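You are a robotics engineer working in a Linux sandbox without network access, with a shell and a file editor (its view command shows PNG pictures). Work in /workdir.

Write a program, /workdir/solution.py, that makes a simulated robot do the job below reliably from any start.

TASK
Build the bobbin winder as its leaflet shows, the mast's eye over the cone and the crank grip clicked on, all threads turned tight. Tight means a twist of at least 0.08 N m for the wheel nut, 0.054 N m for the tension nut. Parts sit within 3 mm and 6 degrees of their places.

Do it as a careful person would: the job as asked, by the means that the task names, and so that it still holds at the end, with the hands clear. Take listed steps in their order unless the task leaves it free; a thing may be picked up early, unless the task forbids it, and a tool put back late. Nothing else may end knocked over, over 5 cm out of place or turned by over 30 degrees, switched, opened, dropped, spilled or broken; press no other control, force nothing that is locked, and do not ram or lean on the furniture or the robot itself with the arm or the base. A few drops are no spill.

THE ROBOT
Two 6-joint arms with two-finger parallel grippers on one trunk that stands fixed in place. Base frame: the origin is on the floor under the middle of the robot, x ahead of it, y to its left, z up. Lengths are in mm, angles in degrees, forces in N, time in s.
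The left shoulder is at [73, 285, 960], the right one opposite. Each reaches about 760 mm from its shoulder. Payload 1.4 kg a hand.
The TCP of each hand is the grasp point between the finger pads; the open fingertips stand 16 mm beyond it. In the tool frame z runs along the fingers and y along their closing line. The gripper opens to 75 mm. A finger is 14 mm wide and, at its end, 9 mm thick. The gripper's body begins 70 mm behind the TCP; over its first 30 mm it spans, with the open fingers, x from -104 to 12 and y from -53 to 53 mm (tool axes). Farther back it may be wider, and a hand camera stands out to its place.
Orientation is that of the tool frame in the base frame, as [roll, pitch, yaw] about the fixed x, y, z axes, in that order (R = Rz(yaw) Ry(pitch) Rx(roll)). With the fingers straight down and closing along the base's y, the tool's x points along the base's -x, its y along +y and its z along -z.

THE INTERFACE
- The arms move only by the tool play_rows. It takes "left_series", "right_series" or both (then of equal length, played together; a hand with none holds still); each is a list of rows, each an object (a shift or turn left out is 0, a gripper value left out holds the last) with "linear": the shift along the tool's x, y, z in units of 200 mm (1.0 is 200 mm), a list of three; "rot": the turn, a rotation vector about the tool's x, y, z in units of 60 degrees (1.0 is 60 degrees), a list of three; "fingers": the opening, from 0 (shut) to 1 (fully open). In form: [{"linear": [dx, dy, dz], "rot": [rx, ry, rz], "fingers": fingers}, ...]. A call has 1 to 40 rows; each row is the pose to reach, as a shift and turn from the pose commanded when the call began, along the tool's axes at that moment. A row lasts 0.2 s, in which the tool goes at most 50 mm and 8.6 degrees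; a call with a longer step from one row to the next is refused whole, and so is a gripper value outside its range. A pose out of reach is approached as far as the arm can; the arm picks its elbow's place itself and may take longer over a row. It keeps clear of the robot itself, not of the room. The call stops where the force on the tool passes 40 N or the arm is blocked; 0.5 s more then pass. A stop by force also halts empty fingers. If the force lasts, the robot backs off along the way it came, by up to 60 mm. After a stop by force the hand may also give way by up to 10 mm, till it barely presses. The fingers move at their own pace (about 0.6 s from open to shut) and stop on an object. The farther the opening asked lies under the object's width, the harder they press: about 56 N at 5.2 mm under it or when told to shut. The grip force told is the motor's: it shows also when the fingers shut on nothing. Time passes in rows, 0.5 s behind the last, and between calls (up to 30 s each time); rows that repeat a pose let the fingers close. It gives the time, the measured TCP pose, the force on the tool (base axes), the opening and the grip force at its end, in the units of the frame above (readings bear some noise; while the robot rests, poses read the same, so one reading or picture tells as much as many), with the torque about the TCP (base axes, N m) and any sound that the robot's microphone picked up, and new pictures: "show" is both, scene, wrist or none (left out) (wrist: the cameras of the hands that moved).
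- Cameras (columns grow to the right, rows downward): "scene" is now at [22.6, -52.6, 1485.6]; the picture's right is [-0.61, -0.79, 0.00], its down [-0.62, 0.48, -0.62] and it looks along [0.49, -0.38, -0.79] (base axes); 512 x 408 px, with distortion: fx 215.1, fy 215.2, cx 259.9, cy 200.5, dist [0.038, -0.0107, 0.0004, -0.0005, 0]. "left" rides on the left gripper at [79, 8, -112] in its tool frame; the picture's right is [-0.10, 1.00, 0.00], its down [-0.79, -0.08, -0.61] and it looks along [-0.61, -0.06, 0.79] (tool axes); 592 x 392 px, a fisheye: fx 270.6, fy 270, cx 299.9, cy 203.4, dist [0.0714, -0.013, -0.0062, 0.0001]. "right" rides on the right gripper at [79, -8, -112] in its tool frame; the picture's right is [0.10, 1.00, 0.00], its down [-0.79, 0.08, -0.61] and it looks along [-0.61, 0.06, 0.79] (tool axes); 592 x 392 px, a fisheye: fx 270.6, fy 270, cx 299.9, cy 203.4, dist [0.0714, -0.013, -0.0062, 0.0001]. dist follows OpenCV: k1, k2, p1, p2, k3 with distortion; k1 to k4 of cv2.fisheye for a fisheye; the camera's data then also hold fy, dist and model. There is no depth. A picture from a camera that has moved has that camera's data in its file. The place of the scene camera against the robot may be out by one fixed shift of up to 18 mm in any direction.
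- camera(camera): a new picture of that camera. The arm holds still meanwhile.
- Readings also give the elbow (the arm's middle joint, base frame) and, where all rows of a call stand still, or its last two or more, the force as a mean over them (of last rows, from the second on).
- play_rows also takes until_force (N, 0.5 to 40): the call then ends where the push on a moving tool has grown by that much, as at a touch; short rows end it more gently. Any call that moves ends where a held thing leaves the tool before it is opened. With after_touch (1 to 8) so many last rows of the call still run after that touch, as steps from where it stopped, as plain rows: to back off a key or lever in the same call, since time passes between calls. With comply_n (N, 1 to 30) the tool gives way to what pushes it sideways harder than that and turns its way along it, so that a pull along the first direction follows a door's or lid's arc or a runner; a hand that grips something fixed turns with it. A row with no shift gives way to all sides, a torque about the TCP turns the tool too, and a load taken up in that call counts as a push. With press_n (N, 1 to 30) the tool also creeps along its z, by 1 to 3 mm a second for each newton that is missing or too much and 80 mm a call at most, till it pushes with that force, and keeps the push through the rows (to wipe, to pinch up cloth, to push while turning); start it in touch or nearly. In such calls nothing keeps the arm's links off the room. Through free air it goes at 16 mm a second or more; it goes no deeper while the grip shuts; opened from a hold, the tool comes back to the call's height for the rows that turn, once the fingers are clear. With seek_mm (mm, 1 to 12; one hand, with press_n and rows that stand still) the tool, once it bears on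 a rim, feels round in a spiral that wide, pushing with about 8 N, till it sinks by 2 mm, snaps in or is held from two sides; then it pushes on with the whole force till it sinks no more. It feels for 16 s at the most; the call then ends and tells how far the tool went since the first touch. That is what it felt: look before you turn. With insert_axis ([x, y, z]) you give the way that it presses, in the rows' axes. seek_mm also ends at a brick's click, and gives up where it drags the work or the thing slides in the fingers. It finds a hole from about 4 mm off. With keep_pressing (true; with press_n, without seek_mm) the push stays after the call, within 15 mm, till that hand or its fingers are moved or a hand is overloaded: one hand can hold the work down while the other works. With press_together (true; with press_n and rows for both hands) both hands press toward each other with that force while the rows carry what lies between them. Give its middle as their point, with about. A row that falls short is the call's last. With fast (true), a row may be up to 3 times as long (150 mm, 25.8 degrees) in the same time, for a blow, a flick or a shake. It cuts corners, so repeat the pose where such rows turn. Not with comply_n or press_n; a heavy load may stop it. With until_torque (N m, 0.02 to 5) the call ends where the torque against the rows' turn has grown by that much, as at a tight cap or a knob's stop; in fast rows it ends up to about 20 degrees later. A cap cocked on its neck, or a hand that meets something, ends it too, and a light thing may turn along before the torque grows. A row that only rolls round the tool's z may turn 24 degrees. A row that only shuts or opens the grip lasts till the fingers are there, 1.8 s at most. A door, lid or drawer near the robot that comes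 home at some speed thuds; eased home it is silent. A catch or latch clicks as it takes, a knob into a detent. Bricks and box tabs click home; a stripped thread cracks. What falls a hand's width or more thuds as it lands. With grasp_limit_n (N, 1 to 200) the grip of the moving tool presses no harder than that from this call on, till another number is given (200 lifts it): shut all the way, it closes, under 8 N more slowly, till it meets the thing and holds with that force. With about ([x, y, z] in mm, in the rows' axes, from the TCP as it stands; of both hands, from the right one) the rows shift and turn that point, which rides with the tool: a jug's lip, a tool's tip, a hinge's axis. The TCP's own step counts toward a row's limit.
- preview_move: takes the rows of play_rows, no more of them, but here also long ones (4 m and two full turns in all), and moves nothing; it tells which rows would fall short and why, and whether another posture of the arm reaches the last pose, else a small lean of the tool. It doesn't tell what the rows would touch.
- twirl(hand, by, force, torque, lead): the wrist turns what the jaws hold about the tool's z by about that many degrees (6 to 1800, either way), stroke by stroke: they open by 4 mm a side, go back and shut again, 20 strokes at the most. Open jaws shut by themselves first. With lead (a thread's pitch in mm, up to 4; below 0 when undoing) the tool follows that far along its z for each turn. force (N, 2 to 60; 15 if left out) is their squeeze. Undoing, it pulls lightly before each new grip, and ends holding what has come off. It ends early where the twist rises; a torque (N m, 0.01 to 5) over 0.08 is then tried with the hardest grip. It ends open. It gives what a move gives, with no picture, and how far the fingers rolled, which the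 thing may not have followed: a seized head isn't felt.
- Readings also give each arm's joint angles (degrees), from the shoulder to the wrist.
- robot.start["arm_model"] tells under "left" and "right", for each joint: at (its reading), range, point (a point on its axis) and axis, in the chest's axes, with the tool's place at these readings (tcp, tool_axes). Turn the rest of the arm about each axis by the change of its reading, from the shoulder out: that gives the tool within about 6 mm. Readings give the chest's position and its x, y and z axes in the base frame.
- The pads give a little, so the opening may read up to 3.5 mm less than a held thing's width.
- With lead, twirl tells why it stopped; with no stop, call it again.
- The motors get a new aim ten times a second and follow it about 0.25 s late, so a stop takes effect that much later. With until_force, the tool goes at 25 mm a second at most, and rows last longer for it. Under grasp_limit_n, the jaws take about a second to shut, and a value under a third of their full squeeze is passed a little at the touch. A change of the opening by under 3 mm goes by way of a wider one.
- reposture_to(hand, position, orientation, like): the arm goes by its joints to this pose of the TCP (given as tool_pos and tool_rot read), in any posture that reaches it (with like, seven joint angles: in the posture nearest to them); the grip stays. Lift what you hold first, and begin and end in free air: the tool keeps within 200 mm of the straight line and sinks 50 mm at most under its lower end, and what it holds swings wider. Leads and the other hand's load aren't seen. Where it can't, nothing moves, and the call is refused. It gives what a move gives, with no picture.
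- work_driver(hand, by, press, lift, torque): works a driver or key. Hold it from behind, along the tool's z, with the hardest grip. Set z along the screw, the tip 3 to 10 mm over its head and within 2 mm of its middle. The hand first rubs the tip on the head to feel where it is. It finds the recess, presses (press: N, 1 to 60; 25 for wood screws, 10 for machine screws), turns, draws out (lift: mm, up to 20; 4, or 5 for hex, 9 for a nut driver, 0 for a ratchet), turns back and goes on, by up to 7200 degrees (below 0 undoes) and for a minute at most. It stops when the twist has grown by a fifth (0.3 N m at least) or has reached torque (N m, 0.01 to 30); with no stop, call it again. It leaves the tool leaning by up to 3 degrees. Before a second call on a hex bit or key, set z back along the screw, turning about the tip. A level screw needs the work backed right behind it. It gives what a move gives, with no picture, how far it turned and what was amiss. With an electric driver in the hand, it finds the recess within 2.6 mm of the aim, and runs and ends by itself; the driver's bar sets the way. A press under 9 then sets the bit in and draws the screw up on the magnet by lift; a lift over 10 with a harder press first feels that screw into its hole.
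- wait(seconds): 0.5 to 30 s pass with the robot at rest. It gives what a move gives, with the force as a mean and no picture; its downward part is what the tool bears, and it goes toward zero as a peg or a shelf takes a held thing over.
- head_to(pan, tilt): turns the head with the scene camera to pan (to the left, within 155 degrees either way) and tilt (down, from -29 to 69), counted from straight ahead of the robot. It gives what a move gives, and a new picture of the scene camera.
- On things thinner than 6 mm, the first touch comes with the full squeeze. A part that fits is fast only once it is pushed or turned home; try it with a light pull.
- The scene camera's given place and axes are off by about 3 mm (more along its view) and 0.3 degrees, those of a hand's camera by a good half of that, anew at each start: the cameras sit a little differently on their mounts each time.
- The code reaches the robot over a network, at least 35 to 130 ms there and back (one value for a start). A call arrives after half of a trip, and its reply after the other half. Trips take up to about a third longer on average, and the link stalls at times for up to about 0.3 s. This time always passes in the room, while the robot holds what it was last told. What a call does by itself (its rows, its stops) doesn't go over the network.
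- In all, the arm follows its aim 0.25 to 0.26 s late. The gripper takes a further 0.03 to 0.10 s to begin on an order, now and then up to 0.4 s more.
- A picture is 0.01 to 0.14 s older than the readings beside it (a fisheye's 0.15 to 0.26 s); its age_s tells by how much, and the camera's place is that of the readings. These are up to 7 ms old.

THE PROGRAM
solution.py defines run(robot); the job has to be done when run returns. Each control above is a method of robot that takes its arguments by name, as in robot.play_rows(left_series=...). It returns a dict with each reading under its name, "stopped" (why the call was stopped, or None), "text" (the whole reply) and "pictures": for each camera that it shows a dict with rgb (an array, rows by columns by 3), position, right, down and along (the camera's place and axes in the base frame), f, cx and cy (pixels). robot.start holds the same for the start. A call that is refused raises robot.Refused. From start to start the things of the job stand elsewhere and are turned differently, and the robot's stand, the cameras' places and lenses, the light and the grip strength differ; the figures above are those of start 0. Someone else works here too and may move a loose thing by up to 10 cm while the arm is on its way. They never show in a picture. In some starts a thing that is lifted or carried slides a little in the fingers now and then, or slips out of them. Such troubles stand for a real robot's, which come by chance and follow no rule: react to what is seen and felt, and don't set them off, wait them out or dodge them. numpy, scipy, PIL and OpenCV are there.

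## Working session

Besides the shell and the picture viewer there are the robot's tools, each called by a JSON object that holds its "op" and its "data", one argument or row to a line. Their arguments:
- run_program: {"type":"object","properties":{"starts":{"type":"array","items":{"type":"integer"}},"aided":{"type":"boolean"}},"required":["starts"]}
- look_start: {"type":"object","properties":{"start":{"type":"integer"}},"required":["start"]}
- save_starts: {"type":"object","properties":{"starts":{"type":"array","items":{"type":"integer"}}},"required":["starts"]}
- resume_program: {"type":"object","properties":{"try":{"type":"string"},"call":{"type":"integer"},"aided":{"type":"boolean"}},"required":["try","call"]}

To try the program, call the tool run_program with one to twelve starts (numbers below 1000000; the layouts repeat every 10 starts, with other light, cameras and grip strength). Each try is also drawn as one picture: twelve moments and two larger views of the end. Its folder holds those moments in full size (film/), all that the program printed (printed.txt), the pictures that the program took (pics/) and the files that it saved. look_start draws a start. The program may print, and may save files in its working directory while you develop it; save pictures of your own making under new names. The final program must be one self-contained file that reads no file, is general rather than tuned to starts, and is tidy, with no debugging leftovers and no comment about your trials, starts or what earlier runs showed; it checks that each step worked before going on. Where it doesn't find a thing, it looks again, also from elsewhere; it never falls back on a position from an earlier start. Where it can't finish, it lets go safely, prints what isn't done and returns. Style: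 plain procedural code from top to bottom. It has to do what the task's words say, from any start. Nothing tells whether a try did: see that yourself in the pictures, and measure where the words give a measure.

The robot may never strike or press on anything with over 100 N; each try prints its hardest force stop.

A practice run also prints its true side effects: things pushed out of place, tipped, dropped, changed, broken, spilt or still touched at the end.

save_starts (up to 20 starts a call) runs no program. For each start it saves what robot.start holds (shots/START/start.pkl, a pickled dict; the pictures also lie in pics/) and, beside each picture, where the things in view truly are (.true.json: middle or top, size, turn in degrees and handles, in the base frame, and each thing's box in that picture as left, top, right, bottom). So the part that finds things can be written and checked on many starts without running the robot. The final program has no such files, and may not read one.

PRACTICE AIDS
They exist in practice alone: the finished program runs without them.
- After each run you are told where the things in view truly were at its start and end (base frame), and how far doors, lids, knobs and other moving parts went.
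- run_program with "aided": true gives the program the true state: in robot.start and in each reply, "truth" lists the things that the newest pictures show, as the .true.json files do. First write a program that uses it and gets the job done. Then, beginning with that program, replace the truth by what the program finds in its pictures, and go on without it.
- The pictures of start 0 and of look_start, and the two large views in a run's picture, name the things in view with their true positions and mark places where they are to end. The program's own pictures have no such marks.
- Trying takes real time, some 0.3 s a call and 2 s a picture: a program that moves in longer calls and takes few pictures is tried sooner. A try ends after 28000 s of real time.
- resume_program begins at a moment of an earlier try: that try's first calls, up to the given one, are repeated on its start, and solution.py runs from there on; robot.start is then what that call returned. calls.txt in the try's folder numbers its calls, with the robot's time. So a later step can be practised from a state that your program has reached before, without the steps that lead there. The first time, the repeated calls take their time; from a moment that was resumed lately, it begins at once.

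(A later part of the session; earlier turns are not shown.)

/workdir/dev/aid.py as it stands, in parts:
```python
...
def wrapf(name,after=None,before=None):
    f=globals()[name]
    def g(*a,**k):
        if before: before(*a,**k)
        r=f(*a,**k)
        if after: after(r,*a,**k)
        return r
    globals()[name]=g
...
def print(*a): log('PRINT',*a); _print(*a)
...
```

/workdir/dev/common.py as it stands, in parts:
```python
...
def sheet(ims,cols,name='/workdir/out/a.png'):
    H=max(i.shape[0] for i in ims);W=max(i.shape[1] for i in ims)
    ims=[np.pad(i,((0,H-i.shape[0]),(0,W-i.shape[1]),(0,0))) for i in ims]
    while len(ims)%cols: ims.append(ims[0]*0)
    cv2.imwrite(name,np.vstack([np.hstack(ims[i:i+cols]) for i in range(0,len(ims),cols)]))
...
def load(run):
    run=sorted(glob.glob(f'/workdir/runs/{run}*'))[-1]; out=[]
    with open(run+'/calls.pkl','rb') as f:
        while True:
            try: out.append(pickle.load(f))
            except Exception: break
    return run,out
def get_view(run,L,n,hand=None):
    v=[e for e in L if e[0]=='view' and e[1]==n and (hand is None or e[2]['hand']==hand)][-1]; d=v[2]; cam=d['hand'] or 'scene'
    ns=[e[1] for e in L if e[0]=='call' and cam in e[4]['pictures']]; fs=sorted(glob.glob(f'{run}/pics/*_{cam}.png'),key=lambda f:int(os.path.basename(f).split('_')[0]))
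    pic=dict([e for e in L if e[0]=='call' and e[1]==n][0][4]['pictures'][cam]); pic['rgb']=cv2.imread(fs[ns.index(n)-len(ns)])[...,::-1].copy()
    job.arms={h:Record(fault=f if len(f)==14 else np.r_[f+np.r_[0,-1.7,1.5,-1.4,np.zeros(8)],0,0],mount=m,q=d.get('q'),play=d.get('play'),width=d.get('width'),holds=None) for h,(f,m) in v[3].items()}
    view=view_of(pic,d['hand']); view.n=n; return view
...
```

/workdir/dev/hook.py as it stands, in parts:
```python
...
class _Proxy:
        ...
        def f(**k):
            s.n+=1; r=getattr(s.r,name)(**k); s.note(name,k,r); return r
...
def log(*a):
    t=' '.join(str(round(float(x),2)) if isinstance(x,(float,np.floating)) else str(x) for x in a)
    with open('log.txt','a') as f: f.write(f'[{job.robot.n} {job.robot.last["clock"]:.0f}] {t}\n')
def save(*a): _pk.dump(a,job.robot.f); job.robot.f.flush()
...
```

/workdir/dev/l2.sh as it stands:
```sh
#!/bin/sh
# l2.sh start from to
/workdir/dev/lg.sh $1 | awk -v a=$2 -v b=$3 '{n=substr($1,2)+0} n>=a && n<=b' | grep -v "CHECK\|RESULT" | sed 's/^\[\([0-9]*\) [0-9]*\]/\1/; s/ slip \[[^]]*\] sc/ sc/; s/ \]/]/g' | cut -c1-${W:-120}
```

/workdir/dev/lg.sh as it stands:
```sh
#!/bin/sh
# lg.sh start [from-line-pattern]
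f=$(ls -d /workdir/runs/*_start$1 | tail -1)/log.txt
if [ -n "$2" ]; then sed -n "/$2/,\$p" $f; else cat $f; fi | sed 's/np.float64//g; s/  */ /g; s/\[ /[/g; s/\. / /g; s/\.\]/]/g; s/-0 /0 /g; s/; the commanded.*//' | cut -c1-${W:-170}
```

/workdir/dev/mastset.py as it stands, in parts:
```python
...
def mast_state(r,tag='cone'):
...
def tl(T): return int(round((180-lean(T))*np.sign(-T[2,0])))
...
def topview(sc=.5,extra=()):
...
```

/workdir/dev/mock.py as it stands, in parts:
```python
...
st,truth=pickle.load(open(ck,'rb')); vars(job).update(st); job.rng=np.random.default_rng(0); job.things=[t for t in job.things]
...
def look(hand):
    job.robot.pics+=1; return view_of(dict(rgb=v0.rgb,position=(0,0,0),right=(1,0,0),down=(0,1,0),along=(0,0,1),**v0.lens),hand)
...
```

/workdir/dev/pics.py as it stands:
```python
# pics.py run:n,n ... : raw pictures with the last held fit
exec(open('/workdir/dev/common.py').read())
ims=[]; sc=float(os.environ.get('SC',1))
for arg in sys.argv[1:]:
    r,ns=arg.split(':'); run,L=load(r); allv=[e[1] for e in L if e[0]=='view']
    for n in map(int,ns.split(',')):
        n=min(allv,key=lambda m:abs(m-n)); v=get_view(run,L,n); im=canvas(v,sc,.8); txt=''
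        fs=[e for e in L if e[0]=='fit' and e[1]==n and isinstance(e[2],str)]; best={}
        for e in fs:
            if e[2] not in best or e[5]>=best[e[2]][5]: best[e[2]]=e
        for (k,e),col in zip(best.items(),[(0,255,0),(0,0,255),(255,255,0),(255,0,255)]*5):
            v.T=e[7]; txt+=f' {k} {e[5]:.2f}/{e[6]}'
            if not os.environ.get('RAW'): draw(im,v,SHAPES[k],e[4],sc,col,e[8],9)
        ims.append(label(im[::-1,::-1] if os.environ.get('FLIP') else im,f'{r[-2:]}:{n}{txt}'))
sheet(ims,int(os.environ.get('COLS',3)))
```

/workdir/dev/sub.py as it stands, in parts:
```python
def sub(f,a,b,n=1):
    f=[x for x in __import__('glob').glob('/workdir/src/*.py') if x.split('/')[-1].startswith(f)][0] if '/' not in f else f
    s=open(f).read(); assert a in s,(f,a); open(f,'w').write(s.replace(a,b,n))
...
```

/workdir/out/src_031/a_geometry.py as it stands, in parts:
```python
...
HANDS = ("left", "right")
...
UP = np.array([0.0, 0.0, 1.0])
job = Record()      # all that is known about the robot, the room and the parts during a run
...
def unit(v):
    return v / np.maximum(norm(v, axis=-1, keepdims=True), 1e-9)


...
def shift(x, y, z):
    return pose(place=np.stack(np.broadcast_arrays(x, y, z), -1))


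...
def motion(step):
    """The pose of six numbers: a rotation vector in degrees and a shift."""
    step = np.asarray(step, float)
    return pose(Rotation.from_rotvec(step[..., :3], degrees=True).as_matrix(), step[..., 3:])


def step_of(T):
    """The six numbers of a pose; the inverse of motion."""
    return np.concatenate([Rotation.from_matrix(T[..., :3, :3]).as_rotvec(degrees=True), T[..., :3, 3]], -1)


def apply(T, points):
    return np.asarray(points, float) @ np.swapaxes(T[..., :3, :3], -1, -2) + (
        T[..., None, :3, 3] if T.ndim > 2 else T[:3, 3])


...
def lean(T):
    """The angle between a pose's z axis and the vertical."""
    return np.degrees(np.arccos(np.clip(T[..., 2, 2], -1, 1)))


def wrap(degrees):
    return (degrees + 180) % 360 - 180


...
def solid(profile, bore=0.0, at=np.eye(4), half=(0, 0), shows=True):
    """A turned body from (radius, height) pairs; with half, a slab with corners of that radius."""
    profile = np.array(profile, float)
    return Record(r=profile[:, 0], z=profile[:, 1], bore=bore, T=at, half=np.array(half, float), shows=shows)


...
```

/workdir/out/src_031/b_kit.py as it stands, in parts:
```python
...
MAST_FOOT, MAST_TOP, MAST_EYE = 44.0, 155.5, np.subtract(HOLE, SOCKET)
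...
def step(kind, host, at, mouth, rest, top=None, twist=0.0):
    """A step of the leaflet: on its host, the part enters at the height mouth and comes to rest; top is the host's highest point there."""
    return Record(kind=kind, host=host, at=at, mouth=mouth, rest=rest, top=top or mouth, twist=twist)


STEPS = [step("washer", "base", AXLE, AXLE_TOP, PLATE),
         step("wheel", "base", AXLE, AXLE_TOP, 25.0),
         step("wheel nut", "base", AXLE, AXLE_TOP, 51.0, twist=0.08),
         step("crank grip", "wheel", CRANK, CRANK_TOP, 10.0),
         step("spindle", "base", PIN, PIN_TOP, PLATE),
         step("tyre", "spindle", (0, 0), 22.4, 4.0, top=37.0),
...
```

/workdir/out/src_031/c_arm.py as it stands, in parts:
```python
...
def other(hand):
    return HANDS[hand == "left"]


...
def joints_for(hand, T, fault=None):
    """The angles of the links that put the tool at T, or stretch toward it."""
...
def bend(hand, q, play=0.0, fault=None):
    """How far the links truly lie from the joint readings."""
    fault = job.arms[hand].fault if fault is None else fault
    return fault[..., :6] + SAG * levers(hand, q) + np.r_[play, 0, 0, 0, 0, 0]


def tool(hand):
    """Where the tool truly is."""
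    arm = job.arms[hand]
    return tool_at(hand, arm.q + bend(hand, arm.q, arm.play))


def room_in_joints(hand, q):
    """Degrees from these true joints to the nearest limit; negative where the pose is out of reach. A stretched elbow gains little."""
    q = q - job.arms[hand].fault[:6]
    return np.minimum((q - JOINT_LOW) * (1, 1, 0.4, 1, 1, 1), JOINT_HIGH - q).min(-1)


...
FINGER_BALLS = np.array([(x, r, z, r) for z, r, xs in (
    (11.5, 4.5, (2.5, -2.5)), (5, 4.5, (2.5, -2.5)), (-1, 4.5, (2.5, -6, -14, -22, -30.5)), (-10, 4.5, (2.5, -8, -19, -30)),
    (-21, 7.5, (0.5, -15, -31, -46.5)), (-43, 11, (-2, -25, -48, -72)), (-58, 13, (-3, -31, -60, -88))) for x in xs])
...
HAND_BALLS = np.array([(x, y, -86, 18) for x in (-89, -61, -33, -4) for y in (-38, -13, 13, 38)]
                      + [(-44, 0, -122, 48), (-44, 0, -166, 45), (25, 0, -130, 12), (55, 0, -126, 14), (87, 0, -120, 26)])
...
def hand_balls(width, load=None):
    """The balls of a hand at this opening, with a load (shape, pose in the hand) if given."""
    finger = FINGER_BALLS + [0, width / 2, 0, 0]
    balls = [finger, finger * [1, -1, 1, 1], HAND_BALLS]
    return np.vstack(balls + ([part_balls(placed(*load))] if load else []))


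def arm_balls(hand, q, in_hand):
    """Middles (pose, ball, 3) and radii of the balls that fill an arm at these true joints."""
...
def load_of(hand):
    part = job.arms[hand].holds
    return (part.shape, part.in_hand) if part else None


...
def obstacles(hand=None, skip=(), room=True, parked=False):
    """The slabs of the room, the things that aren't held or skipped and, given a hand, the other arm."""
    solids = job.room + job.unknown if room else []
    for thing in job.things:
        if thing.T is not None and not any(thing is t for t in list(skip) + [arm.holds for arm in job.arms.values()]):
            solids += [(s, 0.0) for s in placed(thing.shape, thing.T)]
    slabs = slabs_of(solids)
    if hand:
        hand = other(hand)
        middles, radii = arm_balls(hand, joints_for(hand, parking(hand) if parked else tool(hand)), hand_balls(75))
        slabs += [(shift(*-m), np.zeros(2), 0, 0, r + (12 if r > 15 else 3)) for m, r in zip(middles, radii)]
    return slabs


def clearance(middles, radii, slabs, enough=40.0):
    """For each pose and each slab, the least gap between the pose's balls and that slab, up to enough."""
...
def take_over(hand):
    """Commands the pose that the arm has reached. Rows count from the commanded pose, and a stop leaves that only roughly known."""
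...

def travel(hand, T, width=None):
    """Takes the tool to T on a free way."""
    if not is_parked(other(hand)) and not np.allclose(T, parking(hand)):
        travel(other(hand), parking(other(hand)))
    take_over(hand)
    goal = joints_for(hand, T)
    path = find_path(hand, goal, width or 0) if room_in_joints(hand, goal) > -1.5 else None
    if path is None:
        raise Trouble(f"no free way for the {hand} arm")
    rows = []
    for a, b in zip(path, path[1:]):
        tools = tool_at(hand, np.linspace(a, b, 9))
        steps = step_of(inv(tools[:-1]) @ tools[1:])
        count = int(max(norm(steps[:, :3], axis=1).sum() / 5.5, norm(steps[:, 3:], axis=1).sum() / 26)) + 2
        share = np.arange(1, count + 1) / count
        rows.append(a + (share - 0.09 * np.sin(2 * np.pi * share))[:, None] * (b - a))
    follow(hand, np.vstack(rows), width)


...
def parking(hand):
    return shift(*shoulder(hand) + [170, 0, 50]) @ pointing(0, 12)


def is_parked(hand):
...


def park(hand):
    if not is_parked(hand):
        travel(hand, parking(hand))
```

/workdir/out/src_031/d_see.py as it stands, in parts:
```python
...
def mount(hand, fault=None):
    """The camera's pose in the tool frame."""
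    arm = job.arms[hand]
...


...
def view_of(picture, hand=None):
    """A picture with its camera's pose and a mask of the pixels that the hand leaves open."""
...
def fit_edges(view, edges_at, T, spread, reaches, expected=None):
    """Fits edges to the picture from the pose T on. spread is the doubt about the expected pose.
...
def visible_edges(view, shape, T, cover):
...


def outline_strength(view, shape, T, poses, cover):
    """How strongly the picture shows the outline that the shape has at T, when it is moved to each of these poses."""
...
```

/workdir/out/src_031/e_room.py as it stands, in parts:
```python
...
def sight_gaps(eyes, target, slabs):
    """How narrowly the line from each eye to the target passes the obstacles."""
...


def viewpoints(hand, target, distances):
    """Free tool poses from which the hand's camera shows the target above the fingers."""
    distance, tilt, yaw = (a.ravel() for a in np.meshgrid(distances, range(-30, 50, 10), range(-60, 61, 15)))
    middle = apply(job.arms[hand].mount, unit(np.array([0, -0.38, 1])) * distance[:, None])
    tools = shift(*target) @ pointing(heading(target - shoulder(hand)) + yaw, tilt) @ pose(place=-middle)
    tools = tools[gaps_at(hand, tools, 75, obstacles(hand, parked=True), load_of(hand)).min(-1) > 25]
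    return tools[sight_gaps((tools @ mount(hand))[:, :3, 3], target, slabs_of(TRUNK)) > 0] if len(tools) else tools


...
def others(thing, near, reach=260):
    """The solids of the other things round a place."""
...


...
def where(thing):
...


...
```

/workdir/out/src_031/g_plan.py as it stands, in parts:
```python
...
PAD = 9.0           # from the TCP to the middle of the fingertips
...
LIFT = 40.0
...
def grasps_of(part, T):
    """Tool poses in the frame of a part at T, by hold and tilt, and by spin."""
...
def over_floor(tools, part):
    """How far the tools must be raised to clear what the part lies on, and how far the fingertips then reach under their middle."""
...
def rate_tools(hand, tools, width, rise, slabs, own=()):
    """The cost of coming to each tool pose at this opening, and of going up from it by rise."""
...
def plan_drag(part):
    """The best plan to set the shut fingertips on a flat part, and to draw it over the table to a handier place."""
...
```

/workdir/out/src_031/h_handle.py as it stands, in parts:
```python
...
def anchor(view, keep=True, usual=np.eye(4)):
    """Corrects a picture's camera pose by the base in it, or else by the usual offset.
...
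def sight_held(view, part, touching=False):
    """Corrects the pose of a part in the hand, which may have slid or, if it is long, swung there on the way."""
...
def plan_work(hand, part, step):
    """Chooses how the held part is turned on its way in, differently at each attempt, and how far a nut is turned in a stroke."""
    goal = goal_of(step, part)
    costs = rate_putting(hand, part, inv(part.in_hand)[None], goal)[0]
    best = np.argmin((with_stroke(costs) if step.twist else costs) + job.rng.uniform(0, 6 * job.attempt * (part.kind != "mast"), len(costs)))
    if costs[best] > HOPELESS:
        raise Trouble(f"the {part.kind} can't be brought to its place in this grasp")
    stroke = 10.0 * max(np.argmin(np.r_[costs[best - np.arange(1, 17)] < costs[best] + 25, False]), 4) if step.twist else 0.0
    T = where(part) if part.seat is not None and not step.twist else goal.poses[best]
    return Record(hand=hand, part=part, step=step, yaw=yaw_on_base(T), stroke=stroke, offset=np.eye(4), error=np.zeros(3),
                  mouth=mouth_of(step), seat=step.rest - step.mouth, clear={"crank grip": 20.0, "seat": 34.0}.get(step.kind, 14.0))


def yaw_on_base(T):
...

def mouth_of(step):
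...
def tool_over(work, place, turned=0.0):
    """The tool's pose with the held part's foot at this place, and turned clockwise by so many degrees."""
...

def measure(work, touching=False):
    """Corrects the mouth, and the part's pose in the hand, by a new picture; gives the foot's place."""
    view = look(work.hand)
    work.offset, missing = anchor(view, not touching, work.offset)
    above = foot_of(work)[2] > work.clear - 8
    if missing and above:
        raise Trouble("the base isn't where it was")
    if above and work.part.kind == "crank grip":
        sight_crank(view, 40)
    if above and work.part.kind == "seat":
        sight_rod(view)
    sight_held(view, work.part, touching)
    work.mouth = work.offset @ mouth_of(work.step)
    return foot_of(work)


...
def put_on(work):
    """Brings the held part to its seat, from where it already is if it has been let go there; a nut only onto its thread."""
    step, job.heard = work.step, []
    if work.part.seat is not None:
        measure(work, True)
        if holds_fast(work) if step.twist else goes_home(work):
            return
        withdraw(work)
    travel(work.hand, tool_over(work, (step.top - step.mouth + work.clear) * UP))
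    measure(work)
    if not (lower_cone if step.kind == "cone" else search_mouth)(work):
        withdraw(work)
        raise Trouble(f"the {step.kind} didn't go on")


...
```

View /workdir/out/a.png

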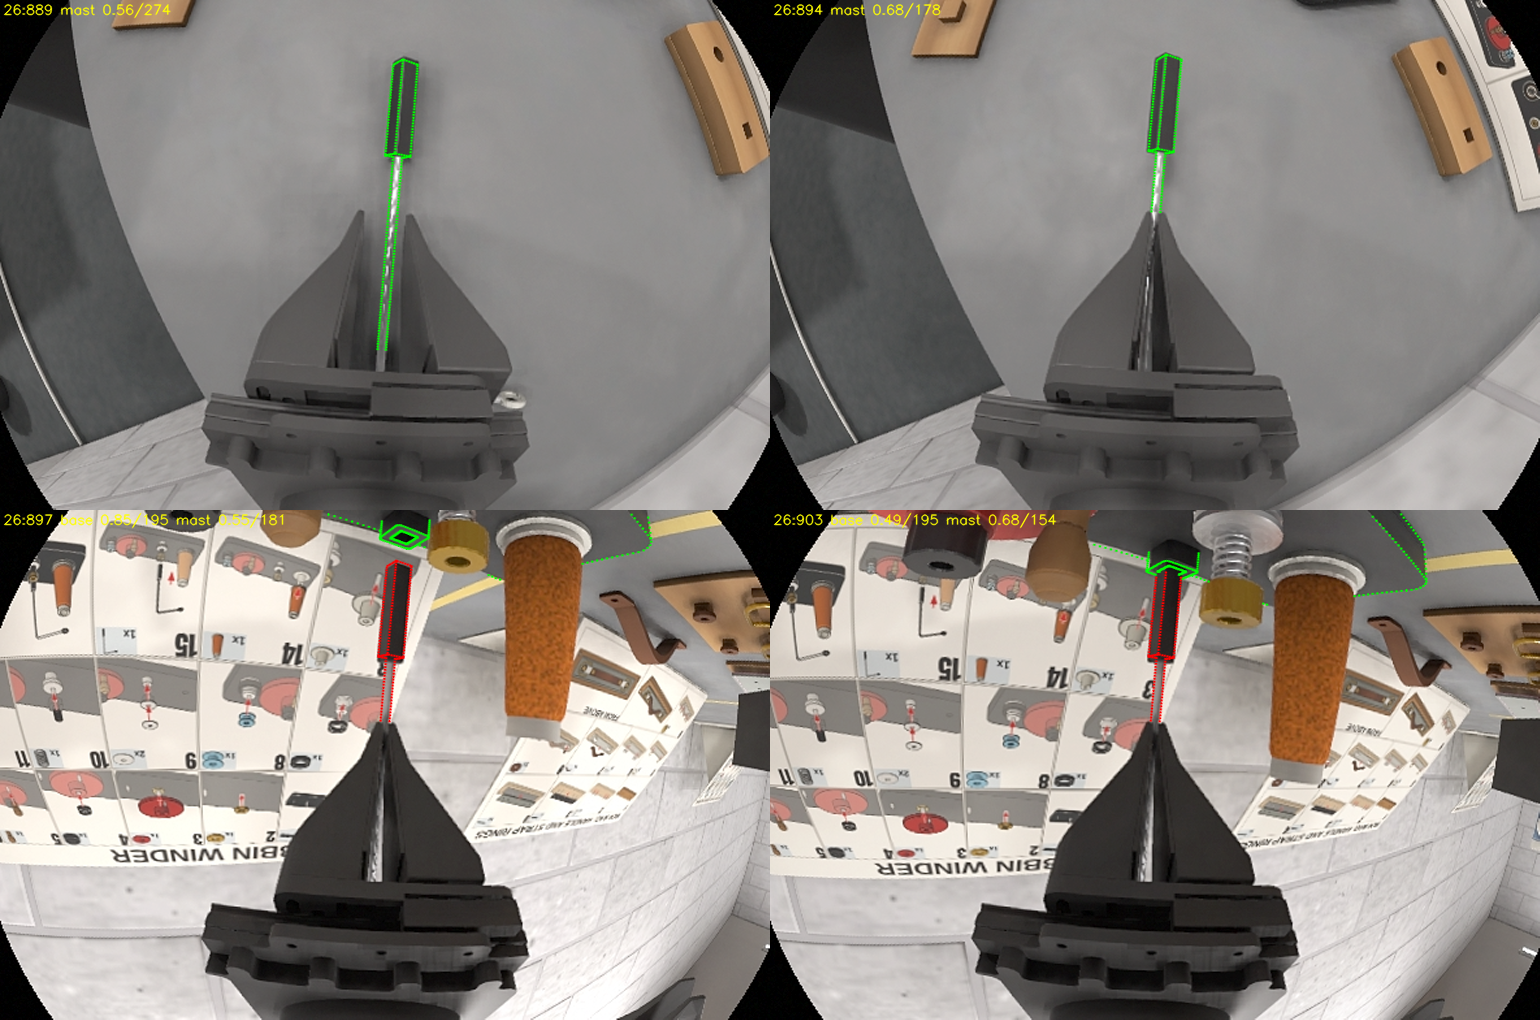

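```bash
cd /workdir; cat dev/mastset.py dev/topview.py | head -60; W=150 dev/l2.sh 120 660 720 | head -40; ls runs/031_start120 runs/031_start120/film | head -50
```

```text
exec(open('/workdir/dev/common.py').read())
RUNS=['028_start90','028_start91','028_start92','028_start93','028_start94','027_start85','028_start96','028_start97','028_start98','028_start99']
INSP={'028_start96':756,'028_start99':789,'028_start93':745,'028_start90':634}
def mast_state(r,tag='cone'):
    run=f'/workdir/runs/{r}'; n=int([l for l in open(run+'/log.txt') if 'CHECKPOINT '+tag in l][-1].split()[0][1:])
    st,_=pickle.load(open(f'{run}/ckpt_{n}.pkl','rb')); vars(job).clear(); vars(job).update(st)
    for t in job.things: t.shape=SHAPES[t.kind]; t.missed=[]; t.turning=None
    job.attempt=0; m=first('mast')
    if r in INSP:
        f=f'/workdir/out/insp_{r}.pkl'
        if not os.path.exists(f):
            _,L=load(r); pickle.dump([e for e in L if e[0]=='fit' and e[1]==INSP[r] and e[2]=='mast'][0][3],open(f,'wb'))
        m.T=pickle.load(open(f,'rb'))
    return m
def tl(T): return int(round((180-lean(T))*np.sign(-T[2,0])))
def incl(T): return np.degrees(np.arcsin(T[...,2,1]))
def topview(sc=.5,extra=()):
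    im=np.full((440,560,3),255,np.uint8); f=lambda p:np.stack([(350-np.asarray(p)[...,1])*sc,(860-np.asarray(p)[...,0])*sc],-1).astype(np.int32)
    cv2.polylines(im,[f(apply(job.bench,[(-430,0,0),(200,0,0)])),],False,(0,200,230),2); cv2.polylines(im,[f(apply(job.bench,[(-430,-job.wall,0),(200,-job.wall,0)]))],False,(0,0,0),2)
    cv2.polylines(im,[f(apply(job.leaflet,[(0,-208,0),(0,208,0)]))],False,(200,0,0),2)
    for h in HANDS: cv2.circle(im,tuple(map(int,f(shoulder(h)))),10,(0,0,0),1)
    for t in job.things:
        if t.T is None: continue
        if t.kind in ('base','board','block'):
            a,b=t.shape[0].half+t.shape[0].r[0]; cv2.polylines(im,[f(apply(t.T,[(a,b,0),(-a,b,0),(-a,-b,0),(a,-b,0)]))],True,(90,90,90),1)
        elif t.kind=='mast':
            for T,c in [(t.T,(0,0,255)),(job.base.T@shift(*SOCKET,6),(0,150,0))]+[(e,(255,0,255)) for e in extra]: cv2.polylines(im,[f(apply(T,[(0,0,0),(0,0,MAST_TOP),(*MAST_EYE,MAST_TOP)]))],False,c,2)
        else: cv2.circle(im,tuple(map(int,f(t.T[:3,3]))),int(t.shape[0].r.max()*sc)+1,(0,120,255),1)
    return im
if __name__=='__main__':
  ims=[]
  for r in RUNS:
    mast=mast_state(r); ims.append(label(topview(),r,col=(0,0,0))); txt=''
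    for h in HANDS:
        g,c=rate_taking(h,mast,mast.T)
        if len(g):
            T=tools_for(mast,mast.T,g); i=abs(incl(T))
            for lim in (12,25,90):
                k=np.flatnonzero(i<lim)[:1]
                txt+=f' {h[0]}<{lim}:'+(f'{c[k[0]]:.0f} {apply(g[k[0]],(0,0,PAD)).round(0)} t{tl(T[k[0]])} i{i[k[0]]:.0f}' if len(k) else '-')
    print(r,txt)
  sheet(ims,4)
exec(open('/workdir/dev/common.py').read())
def topview(size=620,sc=.95,extra=()):
    im=np.full((size,size,3),255,np.uint8); c=apply(job.bench,(-170,-310,0))
    def px(p): p=np.asarray(p); return np.round(np.stack([size/2-(p[...,1]-c[1])*sc,size/2-(p[...,0]-c[0])*sc],-1)).astype(np.int32)
    def poly(s,col,th):
        cen,out=circuit(s,3); pts=np.vstack([apply(s.T,cen+r*out+z*UP) for r,z in zip(s.r,s.z)]); cv2.polylines(im,[cv2.convexHull(px(pts))],True,col,th,cv2.LINE_AA)
    for s,pad in job.room[1:]: poly(s,(150,150,150),1)
    for t in job.things:
        if t.T is not None:
            for s in placed(t.shape,t.T): poly(s,(0,0,200) if t.kind=='mast' else (0,0,0),1)
            cv2.putText(im,t.kind,tuple(px(t.T[:3,3])+[8,-8]),0,.35,(200,0,0),1,cv2.LINE_AA)
    for h in HANDS:
        for r in (500,600,700): cv2.circle(im,tuple(px(shoulder(h))),int(r*sc),(0,200,0) if h=='left' else (0,180,255),1,cv2.LINE_AA)
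    for m,r in extra:
        for a,b in zip(m,r): cv2.circle(im,tuple(px(a)),int(b*sc),(200,0,200),1,cv2.LINE_AA)
    return im
def setup(s):
    S={**pickle.load(open('out/state30.pkl','rb')),**pickle.load(open('out/state35.pkl','rb'))}
667 inspect mast True [2.2 2.2 -1.5 92]
667 pick mast right tilt -32 at [4 -7 84]
670 see mast pick 0.61 0.91 [-0.6 1.2 -0.3]
674 see mast pick 0.58 0.9 [0.6 -0.8 0.1]
679 picked w 2.1 sc 0.75 slip [0.3 -0.5 -2.3 0.9 0.4 -0.1] err [3.1 2.2 -0.4 92]
679 work yaw 0.0 stroke 0.0 tilt 60
682 near [-0.3 2.4 15] true [-1 3.4 13.9 1] sc 0.76 0.82
683 TEXT stopped in row 9 (right hand): the held thing left the tool
683 PRINT Trying the mast again: the right arm was stopped: stopped in row 9 (right hand): the held thing left the tool
689 STEP mast 1
698 FIND AGAIN mast
713 find mast True 5 [-5.6 2.7 2 92]
713 seated False 3 seen [-31.2 45.6 3] true [-36.8 48.3 5.1 92]
716 STEP mast 2
717 takeover moved [0 0.2 -0.6 0.5 0 0] 2.9
runs/031_start120:
calls.pkl
calls.txt
ckpt_103.pkl
ckpt_152.pkl
ckpt_243.pkl
ckpt_270.pkl
ckpt_295.pkl
ckpt_332.pkl
ckpt_358.pkl
ckpt_385.pkl
ckpt_411.pkl
ckpt_437.pkl
ckpt_524.pkl
ckpt_555.pkl
ckpt_599.pkl
ckpt_631.pkl
ckpt_75.pkl
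film
film.png
log.txt
pics
printed.txt
solution.py

runs/031_start120/film:
00_0s.png
01_56s.png
02_91s.png
03_196s.png
04_324s.png
05_509s.png
06_701s.png
07_960s.png
08_1186s.png
09_1460s.png
10_1712s.png
11_2033s.png
```

```bash
cd /workdir; W=150 dev/l2.sh 120 713 760 | head -20; SC=1.2 COLS=2 python dev/pics.py 031_start120:682,713,725,728
```

```text
713 find mast True 5 [-5.6 2.7 2 92]
713 seated False 3 seen [-31.2 45.6 3] true [-36.8 48.3 5.1 92]
716 STEP mast 2
717 takeover moved [0 0.2 -0.6 0.5 0 0] 2.9
725 inspect mast True [-6 -1.4 1.7 92]
725 detour mast 999
725 PRINT Trying the mast again: no hand can bring the mast to its place
731 STEP mast 3
732 takeover moved [0 0.3 -0.6 0.3 0 0] 3.5
740 inspect mast True [-4.8 -0.7 1.2 92]
740 detour mast 999
740 PRINT Trying the mast again: no hand can bring the mast to its place
746 STEP mast 4
747 takeover moved [0 0.4 -0.6 0.3 0 0] 3.7
755 inspect mast True [-2.4 -1 0.1 92]
755 detour mast 999
755 PRINT Trying the mast again: no hand can bring the mast to its place
```

View /workdir/out/a.png

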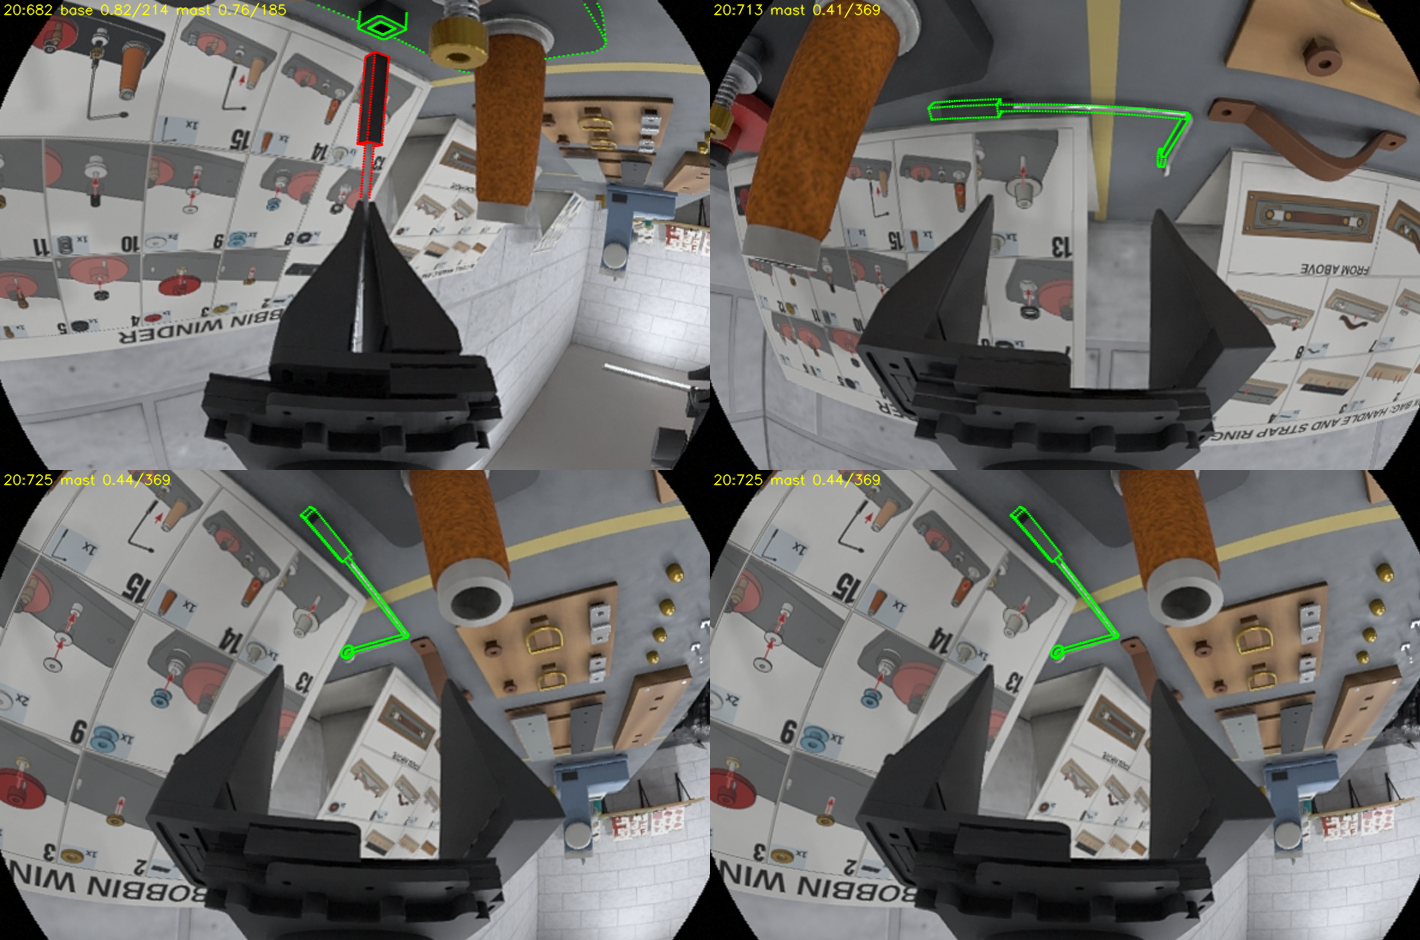

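```bash
cd /workdir; cat dev/slips2.py; for r in runs/02[5-9]_* runs/03[01]_*; do grep -H -E "left the tool|left the hand|SLID" $r/log.txt | grep -v "near\|touch\|TEXT" | sed 's/runs.//; s/.log.txt:/ /' | cut -c1-130; done | head -60
```

```text
import re,glob,sys,numpy as np
for f in sorted(glob.glob(f'/workdir/runs/{sys.argv[1]}*/log.txt')):
    txt='';first=False
    for l in open(f):
        m=re.search(r'\]  pick (.*?) (left|right) tilt (-?\d+)',l)
        if m: kind=m[1];first=True
        if ' picked ' in l:
            s=np.array(re.search(r'slip \[(.*?)\]',l)[1].split(),float)
            if np.linalg.norm(s[3:])>3.2 or 'SLID' in l: txt+=f' | {kind} lift {s[3:]}'
        if 'held thing left' in l: txt+=f' | {kind} DROP'
        if ' near ' in l and first:
            first=False
            s=np.array(re.search(r'slip \[(.*?)\]',l)[1].split(),float); v=[np.array(x.split(),float) for x in re.findall(r'\[([-\d. e]+)\]',l)[1:]]
            e=(v[1][:3]-v[0]).round(1) if len(v)>2 else np.zeros(3)
            if np.linalg.norm(s)>3.2 or 'SLID' in l or np.linalg.norm(e)>4: txt+=f' | {kind} {s} e{e}'
    print(f.split('/')[-2][-3:],re.sub(r'\s+',' ',txt))
025_start72 [424 860]  picked w 9.7 sc 0.68 slip [-0. -0.  0. -0.  0.  0.] err [3.6 2.2 0.3 1. ] SLID 5.06
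025_start78 [1388 3047]  picked w 2.3 sc 0.65 slip [ 0. -0.  0.  0.  0.  0.] err [-0.3  1.5 -8.7 92. ] SLID 1.85
025_start78 [1415 3115] PRINT Trying the mast again: the mast has left the hand
027_start85 [745 1534] PRINT Trying the cone again: the cone has left the hand
028_start92 [928 1801]  picked w 2.4 sc 0.63 slip [ 0. -0. -0.  0. -0.  0.] err [-4.3 -2.2 -1.9  2. ] SLID 8.82
028_start94 [406 861] PRINT Trying the disc again: the left arm was stopped: stopped in row 7 (left hand): the held thing left the
028_start95 [87 177] PRINT Trying the washer again: the left arm was stopped: stopped in row 7 (left hand): the held thing left th
028_start96 [695 1498] PRINT Trying the cone again: the right arm was stopped: stopped in row 12 (right hand): the held thing left
028_start96 [918 2017] PRINT Trying the mast again: the right arm was stopped: stopped in row 13 (right hand): the held thing left
028_start96 [1040 2295] PRINT Trying the mast again: the left arm was stopped: stopped in row 11 (left hand): the held thing left 
031_start120 [114 295] PRINT Trying the wheel again: the right arm was stopped: stopped in row 7 (right hand): the held thing left
031_start120 [683 1524] PRINT Trying the mast again: the right arm was stopped: stopped in row 9 (right hand): the held thing left
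031_start126 [728 1595] PRINT Trying the mast again: the right arm was stopped: stopped in row 8 (right hand): the held thing left
031_start126 [787 1728] PRINT Trying the mast again: the right arm was stopped: stopped in row 15 (right hand): the held thing lef
031_start126 [836 1873] PRINT Trying the mast again: the mast has left the hand
031_start127 [246 562] PRINT Trying the spindle again: the right arm was stopped: stopped in row 9 (right hand): the held thing le
031_start129 [857 1852] PRINT Trying the mast again: the mast has left the hand
```

```bash
cd /workdir; python dev/slips2.py 031 | cut -c1-400; grep -E "STEP| pick | picked|PRINT|laid" runs/031_start126/log.txt | sed 's/  */ /g' | cut -c1-130 | tail -42 | head -24
```

```text
120  | wheel DROP | wheel DROP | mast DROP | mast DROP
121 
122  | rod [ 0.7 -0.3 -0. ] e[-3.6 -2.6 -0.1] | mast [ 0.7 -2.2 0.6] e[-2.3 4.1 0. ]
123  | spindle [0.7 0.3 0.2] e[-1. -0.1 4. ]
124  | rod [-1. -0.9 1.4] e[ 2.3 2.2 -4. ] | mast [ 0.8 -0. 2.1] e[-2.2 1.7 -4.2]
125  | rod [-0.9 -0.1 0.5] e[ 2.6 3.1 -2.3] | mast [-0.8 1.2 -0.4] e[-1.8 3.9 -0.2]
126  | cone [-2.5 0.2 1.1] e[-0.1 -3.9 1.8] | mast DROP | mast DROP | mast DROP | mast DROP | mast DROP | mast [ 1.6 0.7 -0.4] e[ 2. -4.2 -0.2]
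127  | spindle DROP | spindle DROP
128  | washer [ 0.1 -0. -0.1] e[5.6 0.7 0.4]
129  | mast lift [ 3.7 3.2 -0.6] | mast DROP
[718 1577] see mast pick 0.53 0.93 [ 1.4 -5. 0.4]
[721 1583] see mast pick 0.42 0.93 [ 1. 0.3 -0.6]
[726 1590] picked w 2.5 sc 0.46 slip [ 0.2 0.7 -1. 1. 0.4 0.5] err [ 1.9 5.8 -3.7 92. ]
[728 1595] PRINT Trying the mast again: the right arm was stopped: stopped in row 8 (right hand): the held thing left the tool; th
[736 1609] STEP mast 2
[747 1631] pick mast right tilt 27 at [ 4. -7. 75.]
[750 1654] see mast pick 0.76 0.94 [-2. -0.5 -0.3]
[753 1660] see mast pick 0.44 0.92 [-0.9 0. 1.3]
[758 1668] picked w 2.0 sc 0.73 slip [ 0.2 0.3 -0.1 1.9 0.9 -0.5] err [ 3.9 3.8 -4.1 93. ]
[766 1684] laid mast [367. -23. 746.] err [ 6.2 6.5 0.9 92. ]
[775 1696] pick mast right tilt -21 at [ 4. -7. 82.]
[778 1709] see mast pick 0.59 0.94 [-3.4 -0.5 1.7]
[780 1713] see mast pick 0.62 0.94 [ 0. -0.3 2.7]
[785 1721] picked w 2.3 sc 0.79 slip [-1.1 -0.1 -3.7 2.2 -0.5 -1.8] err [ 6.5 1.9 -0.6 92. ]
[787 1728] PRINT Trying the mast again: the right arm was stopped: stopped in row 15 (right hand): the held thing left the tool; t
[795 1742] STEP mast 3
[806 1765] pick mast left tilt 22 at [-62. -49. 153.]
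[811 1805] see mast pick 0.29 0.86 [2.9 1.4 0.8]
[811 1805] PRINT Trying the mast again: the mast isn't where it was
[817 1813] STEP mast 4
[826 1828] pick mast left tilt 28 at [ 4. -7. 75.]
[829 1861] see mast pick 0.7 0.81 [-0.1 -2.1 0.5]
[831 1865] see mast pick 0.69 0.81 [-0.2 -0. -0.3]
[836 1873] PRINT Trying the mast again: the mast has left the hand
```

```bash
cd /workdir; cat > dev/t8.py <<'E'
__name__='x'; exec(open('/workdir/dev/mastset.py').read())
r='031_start120'; run,L=load(r); T=[e for e in L if e[0]=='fit' and e[1]==725 and isinstance(e[2],str) and e[2]=='mast']; T=max(T,key=lambda e:e[5])[4]
m=mast_state(r); m.T=T; print(T[:3,3],apply(T,[(0,0,155),(*MAST_EYE,155)]))
for h in HANDS:
    g=grasps_of(m,T); lift,bite=over_floor(T@g,m); tools=shift(0,0,lift)@T@g; q=joints_for(h,tools); room=room_in_joints(h,q)
    ok=(room>0)&(bite>.3)&(tools[...,2,2]<.1); print(h,'reach',(room>0).sum(),'bite',ok.sum())
    if ok.any():
        sl=obstacles(h,[m],parked=True); gaps=clearance(*arm_balls(h,q[ok],hand_balls(18)),sl[1:]); c=rate_tools(h,tools[ok],18,LIFT,sl)
        for i in np.argsort(-gaps.min(1))[:6]: print(' gap',gaps[i].min().round(1),gaps[i].argmin()+1,'room',room[ok][i].round(1),'bite',bite[ok][i].round(1),'cost',c[i].round(),apply(g[ok][i],(0,0,PAD)).round(),tl(tools[ok][i]))
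print([ (i,(-b[:3,3]@b[:3,:3]).round()) for i,(b,*_) in enumerate(sl[:8])])
p=plan_drag(m); print(p.cost,p.way)
sheet([cv2.resize(topview(),None,fx=1.6,fy=1.6)],1)
E
python dev/t8.py
```

```text
[ 643.77 -167.19  746.62] [[656.79 -12.76 743.97]
 [723.41 -18.37 744.47]]
left reach 583 bite 7
 gap -9.2 6 room 7.6 bite 4.1 cost 2282.0 [-16. -11. 156.] 60
 gap -9.6 6 room 3.8 bite 1.2 cost 2361.0 [-16. -11. 156.] 61
 gap -12.3 6 room 2.9 bite 4.2 cost 3065.0 [-28. -20. 156.] 60
 gap -13.1 6 room 10.5 bite 1.2 cost 3276.0 [-16. -11. 156.] 61
 gap -16.7 6 room 2.3 bite 1.2 cost 1665.0 [-16. -11. 156.] 51
 gap -20.5 6 room 6.7 bite 1.3 cost 3276.0 [-28. -20. 156.] 61
right reach 734 bite 10
 gap -8.2 6 room 8.8 bite 1.3 cost 2120.0 [-28. -20. 156.] 61
 gap -9.2 6 room 8.2 bite 4.1 cost 2283.0 [-16. -11. 156.] 60
 gap -9.2 7 room 1.8 bite 2.3 cost 5540.0 [ 0.  0. 80.] 60
 gap -9.6 6 room 11.9 bite 1.2 cost 2356.0 [-16. -11. 156.] 61
 gap -9.6 6 room 5.4 bite 1.2 cost 738.0 [-16. -11. 156.] 51
 gap -11.8 6 room 4.8 bite 1.4 cost 3015.0 [-41. -28. 156.] 61
[(0, array([550.,   0., 720.])), (1, array([-42.,   0., 828.])), (2, array([ 60., 300., 925.])), (3, array([  60., -300.,  925.])), (4, array([ 375., -757., 1140.])), (5, array([ 729., -279.,  886.])), (6, array([729., 317., 886.])), (7, array([ 573., -249.,  751.]))]
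662.1066945208274 [-75.18 -27.36   0.  ]
```

```bash
cd /workdir; cat dev/sub.py; cat > /tmp/e1.py <<'E'
exec(open('dev/sub.py').read())
sub('c','''def travel(hand, T, width=None):
    """Takes the tool to T on a free way."""
    if not is_parked(other(hand)) and not np.allclose(T, parking(hand)):
        travel(other(hand), parking(other(hand)))
    take_over(hand)''','''def go(hand, T, width=None):
    """Takes the tool to T on a free way."""
    take_over(hand)''')
sub('c','''        travel(hand, parking(hand))
''','''        go(hand, parking(hand))


def travel(hand, T, width=None):
    """Takes the tool to T, once the other hand is out of the way."""
    park(other(hand))
    go(hand, T, width)
''')
sub('c','''parking(hand) if parked else tool(hand)), hand_balls(75))''','''parking(hand) if parked else tool(hand)), hand_balls(75, load_of(hand)))''')
sub('e','''def viewpoints(hand, target, distances):''','''def viewpoints(hand, target, distances, parked=True):''')
sub('e','''obstacles(hand, parked=True), load_of(hand)).min(-1) > 25]''','''obstacles(hand, parked=parked), load_of(hand)).min(-1) > 25]''')
sub('h','''                  mouth=mouth_of(step), seat=''','''                  watched=False, mouth=mouth_of(step), seat=''')
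sub('h','''def measure(work, touching=False):''','''def watch(work):
    """Brings the other hand to where its camera shows the held mast from the side; tells whether it got there."""
    hand, target = other(work.hand), apply(work.mouth, 60 * UP)
    tools = viewpoints(hand, target, (220, 260, 310, 370, 440, 520), parked=False)
    if not len(tools):
        return False
    eyes, own = (tools @ mount(hand))[:, :3, 3], unit(target - (tool(work.hand) @ mount(work.hand))[:3, 3])
    away, slabs = unit(eyes - target), obstacles(room=False)
    slabs += [(shift(*-apply(tool(work.hand), ball[:3])), np.zeros(2), 0, 0, ball[3]) for ball in np.vstack([HAND_BALLS, FINGER_BALLS])]
    cost = norm(eyes - target, axis=1) / 250 + 2 * (away @ own) ** 2 + 2 * away[:, 2] ** 2 + (joints_for(hand, tools)[:, 5] / 130) ** 2
    for point in apply(where(work.part), [(0, 0, -15), (0, 0, 10), (0, 0, 35), (*MAST_EYE / 2, MAST_TOP), (*MAST_EYE, MAST_TOP)]):
        cost += np.clip(6 - sight_gaps(eyes, point, slabs), 0, 10) / 20
    try:
        go(hand, tools[np.argmin(cost)], 75)
    except Trouble:
        return False
    return True


def sight_from_side(work):
    """Corrects what the holding hand's camera leaves open about the mast: its distance, its swing and its turn about the stem."""
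    view, mast, held = look(other(work.hand)), work.part, inv(work.offset) @ tool(work.hand)
    anchor(view, False)
    T = held @ mast.in_hand
    ray = unit((inv(T) @ held @ mount(work.hand))[:3, 3])
    moves = np.array([(0, 0, 0, *3.5 * ray), (*2 * mast.in_hand[1, :3], 0, 0, 0), (0, 0, 7, 0, 0, 0)])
    cover = others(mast, T[:3, 3]) + [solid([(r, -r), (r, r)], at=held @ shift(x, y, z)) for x, y, z, r in hand_balls(4)]
    shares = np.stack(np.meshgrid(*[np.linspace(-3, 3, 15)] * 3), -1).reshape(-1, 3)
    scores, fits = outline_strength(view, mast.shape, T, T @ motion(shares @ moves), cover) * np.exp(-np.sum(shares ** 2, 1) / 60), []
    for _ in range(3):
        best = shares[np.argmax(scores)]
        fits.append(fit_edges(view, lambda at: visible_edges(view, mast.shape, at, cover), T @ motion(best @ moves),
                              moves.T @ moves + 0.6 ** 2 * np.eye(6), (3, 3, 2, 2), T))
        scores[norm(shares - best, axis=1) < 1] = 0
    found = max(fits, key=lambda found: found.score)
    if found.score > 0.42:
        mast.in_hand = mast.grasped = inv(held) @ found.T
    return found


def measure(work, touching=False):''')
sub('h','''    sight_held(view, work.part, touching)
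    work.mouth =''','''    sight_held(view, work.part, touching)
    if work.watched:
        sight_from_side(work)
    work.mouth =''')
sub('h','''    travel(work.hand, tool_over(work, (step.top - step.mouth + work.clear) * UP))
    measure(work)''','''    travel(work.hand, tool_over(work, (step.top - step.mouth + work.clear) * UP))
    work.watched = step.kind == "mast" and watch(work)
    measure(work)''')
E
python /tmp/e1.py; cat >> dev/aid.py <<'E'
def _tm():
    t=[t for t in job.robot.newest if t['name']=='thread mast']; b=job.robot.truth.get('winder base')
    return (wrap(t[0]['yaw']-b['yaw']),t[0]['tilt']) if t and b else None
def _s0(w): job.ih=w.part.in_hand; job.ev=dict(in_hand=w.part.in_hand,held=inv(w.offset)@tool(w.hand),hand=w.hand,base=job.base.T,things=[(t.kind,t.T) for t in job.things if t is not w.part])
def _s1(r,w):
    save('side',r.view.n,job.ev,r.T,r.score,r.view.T); save('fit',r.view.n,'mast',r.T,r.T,r.score,r.count,r.view.T,[])
    log('   side',r.score,r.count,'base',job.bs,'moved',step_of(inv(job.ih)@inv(job.ev['held'])@r.T).round(1),'yaw',round(yaw_on_base(r.T)),round(lean(r.T)),'true',_tm())
wrapf('sight_from_side',_s1,_s0)
wrapf('watch',lambda r,w:log('  watch',r,round(norm((tool(other(w.hand))@mount(other(w.hand))-w.mouth)[:3,3]))))
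E
grep -n "travel(" src/*.py | wc -l; cat dev/mock.py | head -40
```

```text
def sub(f,a,b,n=1):
    f=[x for x in __import__('glob').glob('/workdir/src/*.py') if x.split('/')[-1].startswith(f)][0] if '/' not in f else f
    s=open(f).read(); assert a in s,(f,a); open(f,'w').write(s.replace(a,b,n))
def between(f,a,b,new):
    f=[x for x in __import__('glob').glob('/workdir/src/*.py') if x.split('/')[-1].startswith(f)][0] if '/' not in f else f
    s=open(f).read(); i=s.index(a); j=s.index(b,i+1) if b else len(s); open(f,'w').write(s[:i]+new+s[j:])
7
"""shape test of the handling code with a robot that follows exactly and fits that always agree"""
exec(open('/workdir/dev/common.py').read())
run_,L=load(sys.argv[1]); v0=get_view(run_,L,[e[1] for e in L if e[0]=='view' and e[2]['hand']][3])
ck=sorted(glob.glob(run_+'/ckpt*'),key=lambda f:int(f.split('_')[-1][:-4]))[0]
st,truth=pickle.load(open(ck,'rb')); vars(job).update(st); job.rng=np.random.default_rng(0); job.things=[t for t in job.things]
for t in job.things: t.shape=SHAPES[t.kind]; t.done=False; t.wrong_yaws=[]; t.missed=[]
class R:
    Refused=KeyError; n=0; tq=0; w={'left':75,'right':75}; pics=0; A={}
    def reposture_to(s,**k): return s.play_rows()
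    def play_rows(s,**k):
        s.n+=1; r={'text':'','stopped':None}
        for h,a in job.arms.items():
            f=k.get(h+'_series',[{}])[-1].get('fingers')
            if f is not None:
                near=a.holds or min((t for t in job.things if t.kind in GRIPS and t.T is not None),key=lambda t:norm(part_balls(placed(t.shape,t.T))[:,:3]-apply(tool(h),(0,0,PAD)),axis=1).min()+(20*t.done))
                s.w[h]=75*f if f else GRIPS[near.kind][0]
            A=a.aim if h+'_series' not in k or 'linear' not in k[h+'_series'][0] else tool_at(h,joints_for(h,a.aim,AS_READ)-DROOP-FRICTION*a.way,AS_READ); A=s.A.setdefault(h,A) if h+'_series' not in k or 'linear' not in k[h+'_series'][0] else A; s.A[h]=A
            r[h+'_tool_rot']=Rotation.from_matrix(A[:3,:3]).as_euler('xyz',degrees=True); r[h+'_tool_pos']=A[:3,3]; r[h+'_grip_width']=s.w[h]; r[h+'_joint angles']=[0]*7
            if a.holds and a.holds.kind=='crank grip': r['text']='heard: snap'
        if 'until_torque' in k: s.tq+=1; r['stopped']='twist' if s.tq%6>3 else None
        return r
job.robot=R(); job.reply=job.robot.play_rows()
def look(hand):
    job.robot.pics+=1; return view_of(dict(rgb=v0.rgb,position=(0,0,0),right=(1,0,0),down=(0,1,0),along=(0,0,1),**v0.lens),hand)
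def fit(view,shape,T,spread,search=0.,cover=(),guesses=None): return Record(T=T,info=np.eye(6),score=.9,count=200,view=view)
def likeness(t,k): return np.ones(t.shape[:-1])
def turn_to_crank(*a): return True
def inspect_mast(m,h): return True
def calibrate(): pass
_c=catches
def catches(w,m): _c(w,m); return True
_tb=turned_by
def turned_by(w): return _tb(w)*(0.2 if sys._getframe(1).f_code.co_name=='tighten' else 1)
_me=measure
def measure(w,t=False):
    f=_me(w,t); return f-[0,0,20] if sys._getframe(1).f_code.co_name=='tighten' else f
_p=pick
def pick(hand,part,G,lift=True): print('  pick',part.kind,hand,end=''); _p(hand,part,G,lift)
_y=loaded
def loaded(hand,tools,point,forces): return joints_for(hand,pose(place=forces*2*UP*(sys._getframe(2).f_code.co_name not in('pick','lay_down','catches')))@tools)
```

```bash
cd /workdir; tail -8 dev/mock.py; cat > dev/t9.py <<'E'
__name__='x'; exec(open('/workdir/dev/mastset.py').read())
# offline check of watch and sight_from_side on the state at the mast's insertion
def go(hand,T,w=None):
    a=job.arms[hand]; a.q=joints_for(hand,T)-bend(hand,joints_for(hand,T)); 
for r,n in [('031_start120',682),('031_start122',759),('031_start122',728),('031_start126',897)]:
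    run,L=load(r); v=get_view(run,L,n); arms=job.arms; m=mast_state(r); h=v.hand
    for k in HANDS: job.arms[k].holds=None; go(k,parking(k))
    job.arms[h].q=v.q; f=[e for e in L if e[0]=='fit' and e[1]==n and isinstance(e[2],str) and e[2]=='mast'][-1]
    m.in_hand=m.grasped=inv(f[7]@inv(mount(h)))@f[4]; job.arms[h].holds=m
    w=Record(hand=h,part=m,mouth=mouth_of(STEPS[-1]),offset=np.eye(4)); t=time.time(); ok=watch(w); eye=(tool(other(h))@mount(other(h)))[:3,3]-w.mouth[:3,3]; own=(tool(h)@mount(h))[:3,3]-w.mouth[:3,3]
    print(r,h,ok,eye.round(),own.round(),round(time.time()-t,2))
    def look(hand): return view_of(dict(rgb=v.rgb,position=(0,0,0),right=(1,0,0),down=(0,1,0),along=(0,0,1),**v.lens),hand)
    t=time.time(); f=sight_from_side(w); print(f.score,f.count,round(time.time()-t,2))
E
python dev/t9.py
```

```text
    f=_me(w,t); return f-[0,0,20] if sys._getframe(1).f_code.co_name=='tighten' else f
_p=pick
def pick(hand,part,G,lift=True): print('  pick',part.kind,hand,end=''); _p(hand,part,G,lift)
_y=loaded
def loaded(hand,tools,point,forces): return joints_for(hand,pose(place=forces*2*UP*(sys._getframe(2).f_code.co_name not in('pick','lay_down','catches')))@tools)
for step in STEPS:
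    t=time.time(); do_step(step); print(' |',step.kind,job.robot.n,job.robot.pics,f'{time.time()-t:.0f}s')
recover(); [park(h) for h in HANDS]
031_start120 right True [-156.  269.  263.] [-106. -106.   86.] 0.12
0.42308306467282575 220 1.04
031_start122 left True [-140. -218.  227.] [-106.   99.  113.] 0.08
0.27866360944569374 125 0.65
031_start122 right True [-140.  341.  301.] [-148.   16.   64.] 0.11
0.39551848962032676 123 0.82
031_start126 right True [-207.  159.  227.] [ -54. -148.   87.] 0.26
0.4366210012868637 224 1.19
```

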